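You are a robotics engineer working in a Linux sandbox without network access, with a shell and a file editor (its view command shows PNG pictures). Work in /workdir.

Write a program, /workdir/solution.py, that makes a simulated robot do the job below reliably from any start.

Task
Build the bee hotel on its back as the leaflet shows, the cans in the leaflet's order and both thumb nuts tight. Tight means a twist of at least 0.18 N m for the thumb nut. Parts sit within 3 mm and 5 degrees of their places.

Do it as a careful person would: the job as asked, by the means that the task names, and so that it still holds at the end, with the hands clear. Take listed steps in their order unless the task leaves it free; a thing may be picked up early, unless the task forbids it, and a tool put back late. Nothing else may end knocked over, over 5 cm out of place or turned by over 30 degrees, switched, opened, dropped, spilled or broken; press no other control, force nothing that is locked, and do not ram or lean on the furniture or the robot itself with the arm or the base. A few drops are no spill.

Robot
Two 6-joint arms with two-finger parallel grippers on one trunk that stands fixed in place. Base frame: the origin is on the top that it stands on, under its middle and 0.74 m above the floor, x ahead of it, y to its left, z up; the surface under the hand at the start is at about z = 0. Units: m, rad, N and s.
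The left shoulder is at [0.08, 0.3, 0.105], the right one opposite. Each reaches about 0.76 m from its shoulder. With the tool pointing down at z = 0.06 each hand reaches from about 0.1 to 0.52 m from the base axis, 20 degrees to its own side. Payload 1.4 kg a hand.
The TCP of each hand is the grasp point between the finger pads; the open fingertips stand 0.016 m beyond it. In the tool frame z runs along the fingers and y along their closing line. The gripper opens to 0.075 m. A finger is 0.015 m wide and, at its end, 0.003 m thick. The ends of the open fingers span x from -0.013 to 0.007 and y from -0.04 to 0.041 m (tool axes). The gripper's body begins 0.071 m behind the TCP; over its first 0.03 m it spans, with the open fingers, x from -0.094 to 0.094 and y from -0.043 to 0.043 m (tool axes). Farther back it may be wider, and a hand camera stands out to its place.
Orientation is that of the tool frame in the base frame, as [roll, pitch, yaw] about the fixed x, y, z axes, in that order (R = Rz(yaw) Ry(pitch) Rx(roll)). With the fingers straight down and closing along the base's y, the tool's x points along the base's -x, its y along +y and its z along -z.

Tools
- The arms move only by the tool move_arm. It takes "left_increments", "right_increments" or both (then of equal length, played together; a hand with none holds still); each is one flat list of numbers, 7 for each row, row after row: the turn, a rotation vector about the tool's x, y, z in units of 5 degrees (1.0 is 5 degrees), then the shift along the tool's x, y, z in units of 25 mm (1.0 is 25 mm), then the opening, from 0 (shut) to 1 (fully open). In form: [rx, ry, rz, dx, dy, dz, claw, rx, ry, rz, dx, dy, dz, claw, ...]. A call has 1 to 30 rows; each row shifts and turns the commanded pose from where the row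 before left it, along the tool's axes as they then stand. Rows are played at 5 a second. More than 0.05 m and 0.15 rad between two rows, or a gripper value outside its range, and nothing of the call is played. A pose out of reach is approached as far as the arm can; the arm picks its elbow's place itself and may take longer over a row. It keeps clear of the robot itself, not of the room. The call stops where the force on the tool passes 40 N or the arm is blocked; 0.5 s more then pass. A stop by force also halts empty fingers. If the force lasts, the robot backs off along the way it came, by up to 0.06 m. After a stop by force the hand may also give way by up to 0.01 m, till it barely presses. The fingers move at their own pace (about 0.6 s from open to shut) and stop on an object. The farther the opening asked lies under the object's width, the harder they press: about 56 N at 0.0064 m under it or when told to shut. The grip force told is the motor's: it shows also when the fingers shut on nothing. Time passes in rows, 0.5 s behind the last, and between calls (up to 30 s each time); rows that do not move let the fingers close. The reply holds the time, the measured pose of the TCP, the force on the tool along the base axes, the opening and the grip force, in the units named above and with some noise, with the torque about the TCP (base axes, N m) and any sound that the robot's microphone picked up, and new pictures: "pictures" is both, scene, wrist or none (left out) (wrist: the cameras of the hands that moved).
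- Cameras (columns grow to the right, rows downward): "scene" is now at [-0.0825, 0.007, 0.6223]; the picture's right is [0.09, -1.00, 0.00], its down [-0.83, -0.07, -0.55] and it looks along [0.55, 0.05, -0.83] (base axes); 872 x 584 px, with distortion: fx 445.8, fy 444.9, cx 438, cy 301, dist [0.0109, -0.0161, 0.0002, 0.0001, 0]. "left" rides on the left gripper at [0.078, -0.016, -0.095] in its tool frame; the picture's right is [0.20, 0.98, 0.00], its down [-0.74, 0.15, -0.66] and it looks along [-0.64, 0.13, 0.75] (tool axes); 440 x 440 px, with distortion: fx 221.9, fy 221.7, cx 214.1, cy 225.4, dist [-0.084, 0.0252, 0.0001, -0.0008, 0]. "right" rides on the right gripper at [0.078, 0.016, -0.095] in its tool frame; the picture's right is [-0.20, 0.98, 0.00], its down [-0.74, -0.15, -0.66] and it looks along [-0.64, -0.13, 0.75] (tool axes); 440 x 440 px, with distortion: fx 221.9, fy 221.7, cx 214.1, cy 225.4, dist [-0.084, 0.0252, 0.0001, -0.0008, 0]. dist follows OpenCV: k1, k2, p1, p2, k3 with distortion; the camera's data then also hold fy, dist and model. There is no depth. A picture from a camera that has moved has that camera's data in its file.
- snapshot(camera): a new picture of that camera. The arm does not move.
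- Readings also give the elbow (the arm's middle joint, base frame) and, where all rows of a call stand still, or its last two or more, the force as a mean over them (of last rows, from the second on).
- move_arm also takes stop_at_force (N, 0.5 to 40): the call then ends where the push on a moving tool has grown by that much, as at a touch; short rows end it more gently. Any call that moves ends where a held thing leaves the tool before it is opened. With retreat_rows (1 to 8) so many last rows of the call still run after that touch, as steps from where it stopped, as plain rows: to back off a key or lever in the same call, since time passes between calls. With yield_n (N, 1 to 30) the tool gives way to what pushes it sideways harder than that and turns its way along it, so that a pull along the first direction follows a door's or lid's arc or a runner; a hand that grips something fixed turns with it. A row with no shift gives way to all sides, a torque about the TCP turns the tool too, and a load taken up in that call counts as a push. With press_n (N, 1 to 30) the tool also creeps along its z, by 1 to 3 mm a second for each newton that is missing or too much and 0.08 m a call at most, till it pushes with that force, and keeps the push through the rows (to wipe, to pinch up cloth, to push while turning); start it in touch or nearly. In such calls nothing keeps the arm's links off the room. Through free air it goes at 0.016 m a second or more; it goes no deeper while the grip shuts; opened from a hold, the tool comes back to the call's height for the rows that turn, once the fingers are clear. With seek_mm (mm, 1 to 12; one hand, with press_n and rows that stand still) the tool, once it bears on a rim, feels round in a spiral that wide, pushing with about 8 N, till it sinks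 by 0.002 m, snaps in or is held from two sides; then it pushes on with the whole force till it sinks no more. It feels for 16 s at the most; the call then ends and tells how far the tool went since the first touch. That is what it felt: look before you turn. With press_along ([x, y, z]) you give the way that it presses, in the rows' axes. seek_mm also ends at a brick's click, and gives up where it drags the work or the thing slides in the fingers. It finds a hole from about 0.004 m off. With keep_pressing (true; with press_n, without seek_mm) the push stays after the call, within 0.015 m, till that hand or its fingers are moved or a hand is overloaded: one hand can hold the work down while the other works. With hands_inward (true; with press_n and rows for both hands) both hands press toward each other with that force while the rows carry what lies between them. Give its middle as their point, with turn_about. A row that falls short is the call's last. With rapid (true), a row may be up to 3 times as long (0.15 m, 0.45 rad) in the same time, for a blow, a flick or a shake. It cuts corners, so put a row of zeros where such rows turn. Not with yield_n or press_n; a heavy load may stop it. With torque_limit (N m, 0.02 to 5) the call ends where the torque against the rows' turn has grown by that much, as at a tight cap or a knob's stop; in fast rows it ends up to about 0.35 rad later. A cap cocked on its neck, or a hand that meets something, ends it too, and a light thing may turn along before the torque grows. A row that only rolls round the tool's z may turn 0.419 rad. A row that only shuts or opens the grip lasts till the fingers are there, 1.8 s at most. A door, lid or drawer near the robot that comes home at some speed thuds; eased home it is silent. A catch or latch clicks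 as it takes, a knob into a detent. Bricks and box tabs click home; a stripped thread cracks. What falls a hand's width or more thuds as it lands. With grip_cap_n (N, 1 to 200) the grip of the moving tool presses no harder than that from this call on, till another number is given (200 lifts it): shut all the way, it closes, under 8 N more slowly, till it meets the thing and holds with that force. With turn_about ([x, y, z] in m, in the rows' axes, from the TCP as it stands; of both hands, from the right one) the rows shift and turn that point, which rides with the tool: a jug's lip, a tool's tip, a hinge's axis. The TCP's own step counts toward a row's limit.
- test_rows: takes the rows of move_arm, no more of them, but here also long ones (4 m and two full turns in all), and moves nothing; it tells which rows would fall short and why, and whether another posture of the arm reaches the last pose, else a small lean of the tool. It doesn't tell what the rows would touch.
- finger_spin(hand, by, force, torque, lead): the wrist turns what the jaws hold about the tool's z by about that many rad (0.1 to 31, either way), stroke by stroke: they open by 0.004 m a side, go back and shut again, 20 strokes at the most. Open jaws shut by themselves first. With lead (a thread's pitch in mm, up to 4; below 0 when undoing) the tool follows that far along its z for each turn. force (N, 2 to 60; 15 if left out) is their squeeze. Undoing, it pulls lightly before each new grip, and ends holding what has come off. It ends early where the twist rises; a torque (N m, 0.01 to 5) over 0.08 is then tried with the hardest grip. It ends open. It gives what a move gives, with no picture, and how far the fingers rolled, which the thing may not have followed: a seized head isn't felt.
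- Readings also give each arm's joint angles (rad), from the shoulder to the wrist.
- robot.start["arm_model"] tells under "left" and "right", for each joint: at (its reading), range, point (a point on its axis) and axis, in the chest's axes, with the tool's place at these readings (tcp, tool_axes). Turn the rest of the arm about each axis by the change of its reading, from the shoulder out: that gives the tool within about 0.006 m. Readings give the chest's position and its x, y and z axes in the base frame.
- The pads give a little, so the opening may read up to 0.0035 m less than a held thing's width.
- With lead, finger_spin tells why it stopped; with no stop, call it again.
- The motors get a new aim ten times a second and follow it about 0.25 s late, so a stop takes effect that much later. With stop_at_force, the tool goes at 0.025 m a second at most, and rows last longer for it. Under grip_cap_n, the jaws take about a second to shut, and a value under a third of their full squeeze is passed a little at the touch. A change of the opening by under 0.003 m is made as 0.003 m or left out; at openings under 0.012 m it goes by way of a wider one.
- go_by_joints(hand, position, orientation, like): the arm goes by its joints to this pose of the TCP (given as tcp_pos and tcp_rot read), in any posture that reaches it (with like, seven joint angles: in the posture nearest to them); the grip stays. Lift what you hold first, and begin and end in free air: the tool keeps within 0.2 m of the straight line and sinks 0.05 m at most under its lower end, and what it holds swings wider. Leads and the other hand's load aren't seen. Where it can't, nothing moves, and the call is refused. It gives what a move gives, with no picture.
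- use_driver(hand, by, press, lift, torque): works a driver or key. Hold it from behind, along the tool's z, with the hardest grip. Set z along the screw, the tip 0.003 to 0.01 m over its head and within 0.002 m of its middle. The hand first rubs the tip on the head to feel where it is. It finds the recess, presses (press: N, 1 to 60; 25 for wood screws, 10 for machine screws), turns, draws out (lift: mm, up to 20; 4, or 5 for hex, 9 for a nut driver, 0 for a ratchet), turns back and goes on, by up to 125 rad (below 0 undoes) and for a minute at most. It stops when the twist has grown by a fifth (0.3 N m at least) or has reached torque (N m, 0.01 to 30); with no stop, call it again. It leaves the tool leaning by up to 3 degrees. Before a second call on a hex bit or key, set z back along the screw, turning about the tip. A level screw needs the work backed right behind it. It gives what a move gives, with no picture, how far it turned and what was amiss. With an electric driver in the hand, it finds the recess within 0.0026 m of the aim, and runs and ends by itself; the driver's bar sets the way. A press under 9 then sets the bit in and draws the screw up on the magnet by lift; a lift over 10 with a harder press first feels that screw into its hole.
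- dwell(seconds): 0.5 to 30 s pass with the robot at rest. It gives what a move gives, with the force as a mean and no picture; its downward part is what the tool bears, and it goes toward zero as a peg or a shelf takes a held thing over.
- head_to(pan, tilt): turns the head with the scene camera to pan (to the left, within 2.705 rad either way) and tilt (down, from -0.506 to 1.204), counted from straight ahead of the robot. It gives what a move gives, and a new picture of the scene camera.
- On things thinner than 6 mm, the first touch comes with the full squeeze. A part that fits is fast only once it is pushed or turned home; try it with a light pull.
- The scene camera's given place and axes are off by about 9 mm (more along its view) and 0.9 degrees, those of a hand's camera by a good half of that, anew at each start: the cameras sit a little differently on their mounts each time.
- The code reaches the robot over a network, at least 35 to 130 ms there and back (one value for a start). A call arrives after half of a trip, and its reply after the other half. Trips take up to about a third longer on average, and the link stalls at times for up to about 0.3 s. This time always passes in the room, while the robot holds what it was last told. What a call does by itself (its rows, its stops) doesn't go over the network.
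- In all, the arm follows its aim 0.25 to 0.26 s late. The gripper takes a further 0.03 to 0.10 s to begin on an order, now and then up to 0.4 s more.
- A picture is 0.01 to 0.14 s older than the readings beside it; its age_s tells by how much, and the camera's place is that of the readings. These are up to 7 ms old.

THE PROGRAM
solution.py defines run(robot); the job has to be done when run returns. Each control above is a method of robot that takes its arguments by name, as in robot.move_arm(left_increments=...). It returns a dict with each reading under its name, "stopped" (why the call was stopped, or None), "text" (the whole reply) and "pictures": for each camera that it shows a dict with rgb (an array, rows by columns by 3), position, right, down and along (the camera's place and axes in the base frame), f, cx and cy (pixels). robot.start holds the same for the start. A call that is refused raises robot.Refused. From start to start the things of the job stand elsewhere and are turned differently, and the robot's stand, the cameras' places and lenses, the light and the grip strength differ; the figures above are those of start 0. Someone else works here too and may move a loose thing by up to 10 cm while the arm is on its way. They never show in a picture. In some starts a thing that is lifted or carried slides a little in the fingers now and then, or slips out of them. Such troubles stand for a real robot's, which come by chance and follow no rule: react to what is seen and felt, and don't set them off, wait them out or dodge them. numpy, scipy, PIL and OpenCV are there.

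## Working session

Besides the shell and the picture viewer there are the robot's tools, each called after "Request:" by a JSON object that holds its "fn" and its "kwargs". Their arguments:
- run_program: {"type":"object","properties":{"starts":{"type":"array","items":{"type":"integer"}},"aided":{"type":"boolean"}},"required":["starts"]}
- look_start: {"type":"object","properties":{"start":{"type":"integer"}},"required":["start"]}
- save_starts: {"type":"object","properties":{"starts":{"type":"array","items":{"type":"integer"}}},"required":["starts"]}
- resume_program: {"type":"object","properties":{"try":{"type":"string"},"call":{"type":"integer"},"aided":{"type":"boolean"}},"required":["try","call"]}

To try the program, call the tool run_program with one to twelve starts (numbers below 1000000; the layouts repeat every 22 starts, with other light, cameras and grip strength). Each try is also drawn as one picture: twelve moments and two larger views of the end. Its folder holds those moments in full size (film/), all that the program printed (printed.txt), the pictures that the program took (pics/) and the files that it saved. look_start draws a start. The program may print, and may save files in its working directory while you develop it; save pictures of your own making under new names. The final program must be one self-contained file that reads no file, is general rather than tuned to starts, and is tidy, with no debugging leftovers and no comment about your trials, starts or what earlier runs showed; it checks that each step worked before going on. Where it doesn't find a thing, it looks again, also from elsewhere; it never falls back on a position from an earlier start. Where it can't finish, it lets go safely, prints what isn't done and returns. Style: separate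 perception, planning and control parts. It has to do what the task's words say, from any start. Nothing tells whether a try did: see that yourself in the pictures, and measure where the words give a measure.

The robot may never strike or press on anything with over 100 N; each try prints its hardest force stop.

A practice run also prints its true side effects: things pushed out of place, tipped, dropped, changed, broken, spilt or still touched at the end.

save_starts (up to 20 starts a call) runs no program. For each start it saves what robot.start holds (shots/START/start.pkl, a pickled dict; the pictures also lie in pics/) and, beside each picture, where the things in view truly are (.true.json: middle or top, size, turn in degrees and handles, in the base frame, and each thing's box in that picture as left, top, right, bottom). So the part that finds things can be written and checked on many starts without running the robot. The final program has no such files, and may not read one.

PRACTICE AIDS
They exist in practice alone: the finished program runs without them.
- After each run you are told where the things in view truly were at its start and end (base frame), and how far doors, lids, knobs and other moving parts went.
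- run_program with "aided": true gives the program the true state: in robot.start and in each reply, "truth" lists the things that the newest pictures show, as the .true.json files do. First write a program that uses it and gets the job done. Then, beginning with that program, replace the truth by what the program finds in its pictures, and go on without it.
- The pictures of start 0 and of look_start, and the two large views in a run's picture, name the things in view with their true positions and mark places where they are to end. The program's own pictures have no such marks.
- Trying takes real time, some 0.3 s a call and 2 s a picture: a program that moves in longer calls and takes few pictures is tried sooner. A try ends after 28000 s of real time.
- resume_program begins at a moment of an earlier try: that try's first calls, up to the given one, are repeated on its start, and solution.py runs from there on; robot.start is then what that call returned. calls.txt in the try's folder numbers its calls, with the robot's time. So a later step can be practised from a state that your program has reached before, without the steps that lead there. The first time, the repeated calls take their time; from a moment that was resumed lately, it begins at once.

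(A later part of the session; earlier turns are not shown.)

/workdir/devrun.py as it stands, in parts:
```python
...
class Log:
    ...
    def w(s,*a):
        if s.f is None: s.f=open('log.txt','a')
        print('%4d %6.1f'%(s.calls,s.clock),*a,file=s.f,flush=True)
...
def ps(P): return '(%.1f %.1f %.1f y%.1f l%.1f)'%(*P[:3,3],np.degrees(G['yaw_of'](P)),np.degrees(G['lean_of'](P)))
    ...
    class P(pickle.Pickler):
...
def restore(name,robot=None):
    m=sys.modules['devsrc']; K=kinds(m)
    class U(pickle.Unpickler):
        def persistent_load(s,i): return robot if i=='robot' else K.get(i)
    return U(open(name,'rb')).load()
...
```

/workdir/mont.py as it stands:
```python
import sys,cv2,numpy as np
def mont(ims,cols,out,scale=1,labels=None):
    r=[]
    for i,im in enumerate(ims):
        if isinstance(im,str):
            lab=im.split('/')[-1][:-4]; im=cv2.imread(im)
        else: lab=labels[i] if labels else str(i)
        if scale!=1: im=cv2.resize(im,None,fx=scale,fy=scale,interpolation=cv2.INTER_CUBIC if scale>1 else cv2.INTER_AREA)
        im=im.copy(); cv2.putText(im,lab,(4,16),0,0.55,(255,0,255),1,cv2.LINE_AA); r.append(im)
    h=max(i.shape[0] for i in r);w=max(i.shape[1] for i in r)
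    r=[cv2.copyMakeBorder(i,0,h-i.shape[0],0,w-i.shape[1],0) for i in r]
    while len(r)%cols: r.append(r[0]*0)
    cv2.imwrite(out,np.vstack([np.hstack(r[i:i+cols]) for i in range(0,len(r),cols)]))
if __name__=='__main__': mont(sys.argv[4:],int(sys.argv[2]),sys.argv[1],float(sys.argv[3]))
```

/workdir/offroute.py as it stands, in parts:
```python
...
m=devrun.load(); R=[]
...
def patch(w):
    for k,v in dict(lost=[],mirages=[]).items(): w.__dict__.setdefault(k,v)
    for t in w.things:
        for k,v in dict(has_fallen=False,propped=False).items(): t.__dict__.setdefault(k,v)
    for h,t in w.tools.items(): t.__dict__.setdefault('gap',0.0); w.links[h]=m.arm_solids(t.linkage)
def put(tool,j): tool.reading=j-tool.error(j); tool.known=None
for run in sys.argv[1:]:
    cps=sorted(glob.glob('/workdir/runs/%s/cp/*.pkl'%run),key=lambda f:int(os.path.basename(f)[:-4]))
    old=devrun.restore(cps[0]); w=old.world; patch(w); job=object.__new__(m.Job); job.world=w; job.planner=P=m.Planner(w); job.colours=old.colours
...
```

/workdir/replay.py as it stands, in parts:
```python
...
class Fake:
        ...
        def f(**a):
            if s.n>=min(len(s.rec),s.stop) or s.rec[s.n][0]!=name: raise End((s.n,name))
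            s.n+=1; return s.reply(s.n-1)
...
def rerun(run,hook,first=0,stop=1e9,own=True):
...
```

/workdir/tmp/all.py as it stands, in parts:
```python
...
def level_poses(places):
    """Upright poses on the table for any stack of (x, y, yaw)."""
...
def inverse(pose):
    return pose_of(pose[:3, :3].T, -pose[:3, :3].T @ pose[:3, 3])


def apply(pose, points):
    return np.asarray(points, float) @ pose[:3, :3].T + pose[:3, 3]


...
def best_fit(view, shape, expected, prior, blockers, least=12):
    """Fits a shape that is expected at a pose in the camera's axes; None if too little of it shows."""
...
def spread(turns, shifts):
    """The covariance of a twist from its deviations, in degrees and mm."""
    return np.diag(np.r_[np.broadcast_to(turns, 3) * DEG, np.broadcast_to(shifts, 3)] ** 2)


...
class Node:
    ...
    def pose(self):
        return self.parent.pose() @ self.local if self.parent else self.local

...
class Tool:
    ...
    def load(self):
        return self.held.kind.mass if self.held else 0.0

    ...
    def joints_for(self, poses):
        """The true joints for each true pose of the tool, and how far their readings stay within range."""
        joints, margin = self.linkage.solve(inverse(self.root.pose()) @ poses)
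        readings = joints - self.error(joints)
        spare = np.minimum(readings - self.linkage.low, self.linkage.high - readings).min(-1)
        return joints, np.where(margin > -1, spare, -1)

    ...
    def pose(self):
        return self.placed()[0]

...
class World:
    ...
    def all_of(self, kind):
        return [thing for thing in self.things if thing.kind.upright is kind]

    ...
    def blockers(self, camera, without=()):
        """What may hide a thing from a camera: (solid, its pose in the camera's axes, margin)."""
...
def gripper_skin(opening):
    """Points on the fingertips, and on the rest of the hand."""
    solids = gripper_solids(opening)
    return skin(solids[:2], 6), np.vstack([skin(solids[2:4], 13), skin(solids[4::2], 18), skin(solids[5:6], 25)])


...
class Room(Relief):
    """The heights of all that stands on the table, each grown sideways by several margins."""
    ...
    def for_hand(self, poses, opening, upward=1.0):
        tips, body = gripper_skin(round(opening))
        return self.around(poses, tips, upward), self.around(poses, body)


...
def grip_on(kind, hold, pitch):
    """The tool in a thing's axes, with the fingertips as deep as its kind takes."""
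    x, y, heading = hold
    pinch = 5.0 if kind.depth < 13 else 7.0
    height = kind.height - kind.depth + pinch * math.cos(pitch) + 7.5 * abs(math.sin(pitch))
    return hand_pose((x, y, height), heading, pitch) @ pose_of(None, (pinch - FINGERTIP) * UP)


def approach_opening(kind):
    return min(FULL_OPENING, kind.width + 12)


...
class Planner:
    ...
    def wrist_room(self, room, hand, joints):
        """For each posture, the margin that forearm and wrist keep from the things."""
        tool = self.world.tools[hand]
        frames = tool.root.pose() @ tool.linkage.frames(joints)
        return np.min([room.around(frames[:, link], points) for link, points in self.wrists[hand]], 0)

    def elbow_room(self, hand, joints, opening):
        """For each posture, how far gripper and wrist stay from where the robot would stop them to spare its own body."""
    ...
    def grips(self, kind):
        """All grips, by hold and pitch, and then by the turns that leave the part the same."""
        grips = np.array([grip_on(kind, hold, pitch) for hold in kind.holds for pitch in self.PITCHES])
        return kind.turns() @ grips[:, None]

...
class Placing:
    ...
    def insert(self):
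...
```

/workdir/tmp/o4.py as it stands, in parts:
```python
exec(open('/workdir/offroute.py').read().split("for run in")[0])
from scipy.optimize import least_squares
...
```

```bash
cd /workdir; cat > tmp/o5.py <<'EOF'
"measure cans in every later picture of a run, relative to the frame"
import sys; sys.path.insert(0,'/workdir')
from replay import *
def hook(m,job,rb,what,*a):
    if isinstance(what,m.Thing) and what.kind is m.FRAME and len(a)==3 and a[1].score>.55:
        view,fit=a[:2]; w=job.world; out=[]
        for k,seats in job.steps:
            if k.roomy and seats[0].part:
                s=seats[0]; bl=w.blockers(view.camera,[s.part]); f=m.best_fit(view,k.shape,fit.pose@s.local,m.spread(.05,(2.5,2.5,.1)),bl,25)
                if f:
                    sd=np.sqrt(np.diag(np.linalg.inv(f.information[3:5,3:5]+1e-3*np.eye(2))))
                    out.append('%s %s sd%s %.2f'%(k.name[0],((m.inverse(fit.pose)@f.pose)[:2,3]-s.local[:2,3]).round(1),sd.round(1),f.score))
        if out: print(rb.n,view.camera,' | '.join(out))
rerun(sys.argv[1],hook,int(sys.argv[2]),int(sys.argv[3]))
EOF
python3 tmp/o5.py 034_start16 548 720 | cut -c1-170 | awk 'NR%2==1' | head -40
```

```text
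553 right b [2.2 0.8] sd[0.2 0.4] 0.70 | y [2.3 1.4] sd[0.2 0.3] 0.69
560 right b [2.2 1. ] sd[0.2 0.3] 0.74 | y [1.9 0.8] sd[0.2 0.2] 0.70
564 right b [1.8 0.7] sd[0.2 0.3] 0.78 | y [1.7 0.5] sd[0.2 0.3] 0.68
574 right b [3.6 3.7] sd[0.4 0.9] 0.75 | y [3.1 2.6] sd[0.5 0.9] 0.65
585 right b [1.4 1.9] sd[0.2 0.4] 0.67 | y [ 1.2 -1.7] sd[0.2 0.4] 0.53 | r [0.9 1.3] sd[0.2 0.3] 0.59
588 scene b [ 2.6 -0.1] sd[0.3 0.2] 0.60 | y [ 0.  -0.7] sd[0.4 0.2] 0.64
606 left y [-0.4 -3.1] sd[0.3 0.4] 0.65 | r [ 0.2 -2.1] sd[0.6 0.8] 0.49
616 scene b [ 2.7 -0.2] sd[0.3 0.2] 0.62 | y [-0.2 -0.6] sd[0.3 0.2] 0.60 | r [-0.4  2.2] sd[0.3 0.2] 0.61
633 right b [ 0.9 -1. ] sd[0.1 0.1] 0.55 | y [0.9 0.3] sd[0.1 0.1] 0.59 | r [0.5 2.2] sd[0.1 0.1] 0.75
644 right y [1.5 0.2] sd[0.2 0.1] 0.58 | r [1.1 2.1] sd[0.1 0.1] 0.71
650 left y [ 2.5 -0.4] sd[0.3 0.1] 0.65
657 left y [2.8 0.4] sd[0.3 0.1] 0.68
709 scene b [ 2.6 -0.2] sd[0.3 0.3] 0.62 | y [-0.2 -0.7] sd[0.3 0.2] 0.59 | r [-0.3  2.1] sd[0.3 0.2] 0.62
```

```bash
cd /workdir; python3 tmp/o5.py 034_start16 720 1200 | cut -c1-170 | awk '/scene/ || NR%9==1' | head -30; python3 lg.py 034_start16 740 750 | cut -c1-200
```

```text
709 scene b [ 2.6 -0.2] sd[0.3 0.3] 0.62 | y [-0.2 -0.7] sd[0.3 0.2] 0.59 | r [-0.3  2.1] sd[0.3 0.2] 0.62
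740 scene b [ 0.3 -1.3] sd[0.4 0.3] 0.57 | y [-0.3 -0.4] sd[0.3 0.2] 0.62 | r [-0.1  2.4] sd[0.3 0.2] 0.59
754 scene r [3.1 3.2] sd[0.3 0.2] 0.69
758 scene b [ 0.1 -0.2] sd[0.4 0.2] 0.54 | y [ 0.1 -0.5] sd[0.3 0.2] 0.64 | r [0.1 2.4] sd[0.3 0.2] 0.61
760 scene b [ 2.6 -0.5] sd[0.3 0.2] 0.62 | y [ 0.7 -0.5] sd[0.3 0.2] 0.63 | r [0.5 2.5] sd[0.3 0.2] 0.61
762 scene b [ 0.9 -1.3] sd[0.4 0.3] 0.60 | y [ 0.  -0.4] sd[0.3 0.2] 0.62 | r [-0.   2.3] sd[0.3 0.2] 0.60

740 plan thumb nut left 0.38 direct 
743 pick thumb nut left [True] (199.5 -79.9 0.8 y0.0 l0.0) pitch 12.00 
744 settle 0.54 0.13 
745 pick thumb nut left [True] (199.5 -79.9 0.8 y0.0 l0.0) pitch 12.00 
747 settle 0.35 -0.83 
748 call move_arm {'left_increments': 2, 'grip_cap_n': 200} {} [-0.3, -0.7, 1.8] [0.05, 0.0, 0.02] 0.0245 
748 width 24.50 
750 held [True] (-0.8 2.7 19.1 y105.0 l167.2) 
750 place thumb nut (462.7 107.0 74.9 y-0.9 l0.1) clear 2.00
```

```bash
cd /workdir; ls runs/034_start12/ov | grep _t; ls runs/034_start12/tr; python3 lg.py 034_start21 780 945 "sightings" | grep -E "sightings|adopt|SETBACK" | cut -c1-150 | head -30; python3 mont.py tmp/a.png 3 0.6 runs/034_start12/ov/*_t[0-3]*.jpg runs/034_start21/film/11*.png
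```

```text
657_t0left.jpg
657_t1left.jpg
657_t2right.jpg
657_t3right.jpg
657_t4scene.jpg
657.pkl
788 sightings scene thumb nut 0.42/0.30@248,483 
790 sightings left thumb nut 0.42/0.27@385,482 0.42/0.20@341,481 
791 sightings scene thumb nut 0.43/0.22@159,482 0.42/0.20@163,492 
793 sightings left thumb nut 0.44/0.25@345,488 0.45/0.23@373,488 0.46/0.23@356,488 
796 sightings left thumb nut 0.44/0.27@314,550 0.43/0.25@313,550 0.43/0.23@313,560 
811 sightings scene thumb nut 0.43/0.33@241,482 0.44/0.24@252,482 
813 sightings left thumb nut 0.43/0.29@290,483 0.42/0.25@273,491 0.44/0.22@121,483 
814 sightings scene thumb nut 0.43/0.18@80,485 
816 sightings left thumb nut 0.44/0.34@263,488 0.44/0.29@269,512 0.45/0.27@215,487 
817 sightings scene thumb nut 0.43/0.26@261,488 
819 sightings left thumb nut 0.44/0.27@205,490 0.46/0.25@206,489 0.44/0.25@166,489 
829 sightings right thumb nut 0.46/0.55@113,-359 
833 sightings scene thumb nut 0.42/0.23@258,490 
840 sightings left thumb nut 0.43/0.31@249,482 
843 sightings left thumb nut 0.44/0.28@228,484 0.46/0.26@208,484 0.44/0.24@58,489 
849 sightings scene thumb nut 0.43/0.33@262,490 
851 sightings right thumb nut 0.55/0.37@112,-360 0.42/0.30@116,-363 
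854 sightings right thumb nut 0.86/0.57@112,-358 0.56/0.57@112,-358 0.53/0.57@112,-358 
855 SETBACK a thumb nut is not to be found 
865 sightings left thumb nut 0.44/0.20@340,491 0.42/0.20@340,491 
868 sightings left thumb nut 0.45/0.28@374,488 0.45/0.25@326,487 0.44/0.24@326,488 
871 sightings left thumb nut 0.44/0.27@312,543 0.45/0.23@168,495 0.44/0.22@256,581 
872 sightings scene thumb nut 0.44/0.21@263,482 
879 sightings scene thumb nut 0.42/0.23@248,482 
882 sightings scene thumb nut 0.43/0.28@262,482 
886 sightings scene thumb nut 0.43/0.31@249,482 
888 sightings left thumb nut 0.42/0.25@288,483 0.43/0.21@120,482 
889 sightings scene thumb nut 0.42/0.26@246,482 0.42/0.21@263,484 
891 sightings left thumb nut 0.46/0.32@251,488 0.44/0.27@242,487 0.45/0.26@215,488 
892 sightings scene thumb nut 0.42/0.39@258,482 
```

View /workdir/tmp/a.png

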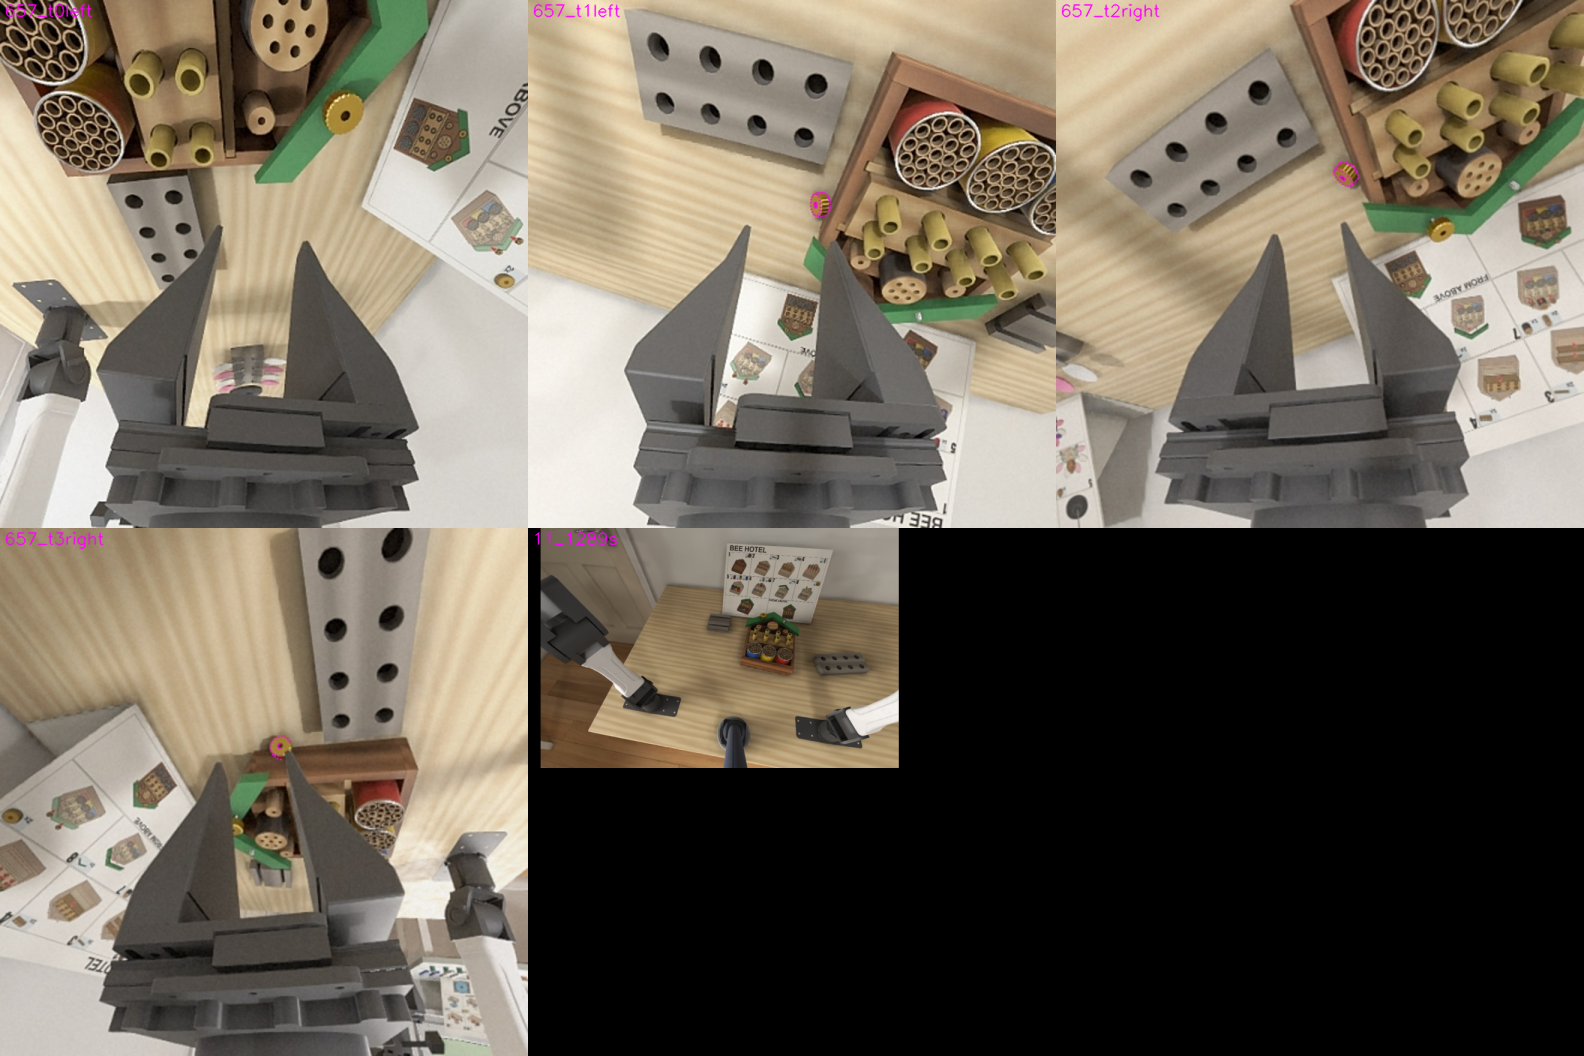

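```bash
cd /workdir; python3 - <<'EOF'
import json,glob
for s in range(22):
    seen={}
    for f in glob.glob(f'shots/{s}/pics/*.true.json'):
        for t in json.load(open(f))['things']:
            seen[(t['name'],tuple(t['centre']))]=1
    print(s,[(int(c[0]*1000),int(c[1]*1000)) for n,c in seen if 'nut' in n],[(int(c[0]*1000),int(c[1]*1000)) for n,c in seen if 'cork' in n])
EOF
grep -h "adopt thumb\|survey" runs/02[679]_start21/log.txt runs/026_start18/log.txt | cut -c1-120; for r in 026_start21 027_start21 029_start21 026_start18; do tail -3 runs/$r/printed.txt | head -2; done
```

```text
0 [] []
1 [] []
2 [] []
3 [] [(227, -36)]
4 [] [(116, -173)]
5 [] []
6 [] []
7 [] [(330, 81)]
8 [] []
9 [] [(363, -149)]
10 [] [(283, -359)]
11 [] []
12 [] []
13 [] []
14 [] [(101, 61)]
15 [] []
16 [] [(275, -270)]
17 [] []
18 [] []
19 [] []
20 [] [(595, -109)]
21 [] []
   4   15.8   adopt thumb nut (584.5 -396.5 0.0 y-0.0 l0.0) merit 0.51
  67  131.1 survey ['blue', 'yellow', 'red'] ['thumb nut']
   4   15.8   adopt thumb nut (584.6 -396.3 0.0 y-0.0 l0.0) merit 0.47
  88  176.6   adopt thumb nut (112.0 -359.5 0.0 y0.0 l0.0) merit 0.33
  89  176.6 survey ['blue', 'yellow', 'red'] []
  35   79.0   adopt thumb nut (101.8 -519.4 0.0 y0.0 l0.0) merit 0.07
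  37   83.4   adopt thumb nut (139.6 -611.6 0.0 y-0.0 l0.0) merit 0.11
  67  138.1 survey ['blue', 'yellow', 'red'] ['log']
Stopping: no thumb nut is to be found.
Not done: 1 x thumb nut to place, 2 x thumb nut to tighten.
[-2.58 -1.54  0.03 -1.54  0.03 -2.06] [3.02 2.06 3.05 1.54 3.11 2.06]
2600 358.55495429039
Stopping: no yellow can is to be found.
Not done: 1 x yellow can to place, 1 x red can to place, 2 x cork to place, 1 x log to place, 1 x roof to place, 2 x thumb nut to place, 2 x thumb nut to tighten.
Trying again: the thumb nut does not go in.
The bee hotel is built, and both thumb nuts are tight.
```

```bash
cd /workdir; cat > tmp/o6.py <<'EOF'
exec(open('/workdir/offroute.py').read().split("for run in")[0])
run=sys.argv[1]; cps=sorted(glob.glob('/workdir/runs/%s/cp/*.pkl'%run),key=lambda f:int(os.path.basename(f)[:-4]))
old=devrun.restore(cps[-1]); w=old.world; patch(w); P=m.Planner(w); part=[p for p in w.all_of(m.NUT) if not p.fitted][0]; k=part.kind; print(k.name,devrun.ps(part.pose()))
P.PITCHES=np.radians([-70,-60,-48,-36,-24,-12,0,12,24,35,48,58,66,74]); room=m.Room(w); poses=part.pose()@P.grips(k)
for h in m.HANDS:
    tool=w.tools[h]; print(h,np.degrees(tool.linkage.low),np.degrees(tool.linkage.high))
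    for i,row in enumerate(poses):
        j,sp=tool.joints_for(row); ok=sp>.02
        if ok.any():
            tips,body=room.for_hand(row[ok],m.approach_opening(k),0.); el=P.elbow_room(h,j[ok],m.approach_opening(k)); wr=P.wrist_room(room,h,j[ok]); b=np.argmax(np.minimum(np.minimum(tips*3,body),np.minimum(el,wr)))
            print('  hold',i//len(P.PITCHES),'p%.0f'%np.degrees(P.PITCHES[i%len(P.PITCHES)]),ok.sum(),'spare %.2f'%sp[ok][b],'tips',tips[b],'body',body[b],'elbow %.0f'%el[b],'wrist',wr[b],'max elbow %.0f'%el.max(),np.degrees(j[ok][b]).round())
EOF
python3 tmp/o6.py 034_start21
```

```text
thumb nut (112.4 -359.2 -0.0 y-0.0 l0.0)
left [-148.    -88.     34.38  -88.      2.   -118.  ] [173. 118. 175.  88. 178. 118.]
  hold 0 p48 3 spare 0.20 tips -1 body -1 elbow -56 wrist 8 max elbow -56 [85. 61. 46. 24. 86. -3.]
  hold 0 p58 6 spare 0.56 tips -1 body -1 elbow -63 wrist -1 max elbow -63 [ 88.  54.  67.   2. 101.   8.]
  hold 0 p66 7 spare 0.04 tips -1 body -1 elbow -45 wrist 18 max elbow -45 [ 75.  71.  37.  23.  37. -34.]
  hold 0 p74 7 spare 0.31 tips -1 body -1 elbow -31 wrist 18 max elbow -31 [ 74.  67.  53.   0.  32. -25.]
right [-148.    -88.     34.38  -88.      2.   -118.  ] [173. 118. 175.  88. 178. 118.]
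  hold 0 p-70 22 spare 0.10 tips -1 body -1 elbow 12 wrist -1 max elbow 16 [-14.  47. 123.  80. 103.  -5.]
  hold 0 p-60 22 spare 0.17 tips -1 body -1 elbow 6 wrist -1 max elbow 10 [-14.  37. 127.  76. 102.  -7.]
  hold 0 p-48 22 spare 0.21 tips 5 body -1 elbow 5 wrist 8 max elbow 5 [-35.  26. 128.  74.  94.  -3.]
  hold 0 p-36 23 spare 0.29 tips 2 body 12 elbow -7 wrist 18 max elbow -7 [-45.  14. 134.  69.  91.  -0.]
  hold 0 p-24 20 spare 0.39 tips 5 body -1 elbow -12 wrist 18 max elbow -12 [ -1. -10. 148.  63. 102. -29.]
  hold 0 p-12 21 spare 0.41 tips 5 body -1 elbow -12 wrist 18 max elbow -12 [-16. -21. 150.  62.  96. -30.]
  hold 0 p0 19 spare 0.39 tips 5 body -1 elbow -16 wrist 18 max elbow -16 [-30. -33. 153.  61.  90. -30.]
  hold 0 p12 16 spare 0.34 tips 3 body -1 elbow -22 wrist 18 max elbow -22 [-44. -48. 156.  63.  85. -28.]
  hold 0 p24 13 spare 0.10 tips -1 body -1 elbow -28 wrist 18 max elbow -28 [ -67.  -39.  154.   75.   68. -114.]
  hold 0 p35 8 spare 0.10 tips -1 body -1 elbow -39 wrist 18 max elbow -39 [ -95.  -41.  156.   78.   58. -113.]
```

```bash
cd /workdir; cat >> tmp/o6.py <<'EOF'
print('---'); h='right'; tool=w.tools[h]
for off in (0,4):
  for p in (-33,-36,-39,-42,-45):
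    row=part.pose()@m.level_poses([(0,0,a) for a in np.radians(range(-45,46,15))])@m.grip_on(k,(off,0,0),np.radians(p)); j,sp=tool.joints_for(row)
    tips,body=room.for_hand(row,m.approach_opening(k),0.); pts=m.gripper_skin(38)[1]; z=m.apply(row[0],pts)[:,2]
    print(off,p,'tips',tips,'body',body,'elbow',P.elbow_room(h,j,38).round(),'lowest %.1f'%z.min(),pts[z.argmin()])
EOF
python3 tmp/o6.py 034_start21 | sed -n '/---/,$p'
```

```text
---
0 -33 tips [2 5 5 5 5 5 2] body [ 8  3 -1 -1 -1 -1 -1] elbow [ -7. -12. -15. -16. -14. -11. -14.] lowest 16.0 [-30.   22.8 -13.5]
0 -36 tips [2 5 5 5 3 5 2] body [12  8  3 -1 -1 -1 -1] elbow [ -7.  -8. -12. -14. -14. -12. -11.] lowest 14.1 [-30.   22.8 -13.5]
0 -39 tips [1 5 5 5 5 5 1] body [12 12  5  2 -1 -1 -1] elbow [ -6.  -5.  -8. -11. -12. -12. -11.] lowest 12.3 [-30.   22.8 -13.5]
0 -42 tips [1 5 5 5 5 5 1] body [ 8  8  8  5 -1 -1 -1] elbow [ -5.  -1.  -5.  -9. -11. -12. -13.] lowest 8.8 [-94.  50. -69.]
0 -45 tips [1 5 5 5 5 5 1] body [ 2  2  2  2  2 -1 -1] elbow [ -5.   2.  -2.  -6.  -9. -12. -14.] lowest 2.4 [-94.  50. -69.]
4 -33 tips [5 5 5 5 5 5 3] body [12  5  3 -1 -1 -1 -1] elbow [ -4.  -9. -12. -14. -13. -11. -12.] lowest 16.0 [-30.   22.8 -13.5]
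4 -36 tips [5 5 5 5 5 5 3] body [12 12  3 -1 -1 -1 -1] elbow [ -3.  -5.  -9. -11. -12. -11. -10.] lowest 14.1 [-30.   22.8 -13.5]
4 -39 tips [3 5 5 5 5 5 3] body [12 12  8  5 -1 -1 -1] elbow [ -3.  -2.  -6.  -9. -11. -11. -11.] lowest 12.3 [-30.   22.8 -13.5]
4 -42 tips [3 5 5 5 5 5 3] body [ 8  8  5  5  2 -1 -1] elbow [ -2.   1.  -3.  -6.  -9. -11. -13.] lowest 8.8 [-94.  50. -69.]
4 -45 tips [3 5 5 5 5 5 3] body [ 2  2  2  2  2 -1 -1] elbow [ -1.   4.   0.  -4.  -7. -11. -14.] lowest 2.4 [-94.  50. -69.]
```

```bash
cd /workdir; sed -i '/^print(.---.)/,$d' tmp/o6.py; python3 tmp/o6.py 034_start12 | grep -v "tips -1 body -1" | cut -c1-120; python3 - <<'EOF'
import cv2,sys
sys.path.insert(0,'/workdir')
from mont import mont
import glob
R='/workdir/runs/034_start12/ov/'
a=[cv2.imread(R+'657_t1left.jpg')[280:400,430:550],cv2.imread(R+'657_t2right.jpg')[230:350,420:540],cv2.imread(R+'657_t3right.jpg')[300:420,410:530]]
mont(a,3,'/workdir/tmp/a.png',4)
EOF
```

```text
thumb nut on its side (369.4 -23.2 3.3 y-83.1 l31.5)
left [-148.    -88.     34.38  -88.      2.   -118.  ] [173. 118. 175.  88. 178. 118.]
right [-148.    -88.     34.38  -88.      2.   -118.  ] [173. 118. 175.  88. 178. 118.]
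  hold 0 p-70 1 spare 0.19 tips -1 body 5 elbow 209 wrist 18 max elbow 209 [ 22.  26. 114.  27.  53. 107.]
  hold 0 p-60 1 spare 0.16 tips -1 body 2 elbow 210 wrist 18 max elbow 210 [ 26.  25. 110.  34.  63. 109.]
  hold 2 p-70 1 spare 0.18 tips -1 body 3 elbow 209 wrist 18 max elbow 209 [ 23.  27. 114.  26.  53. 107.]
  hold 4 p-70 1 spare 0.17 tips -1 body 1 elbow 209 wrist 18 max elbow 209 [ 23.  27. 114.  25.  53. 108.]
```

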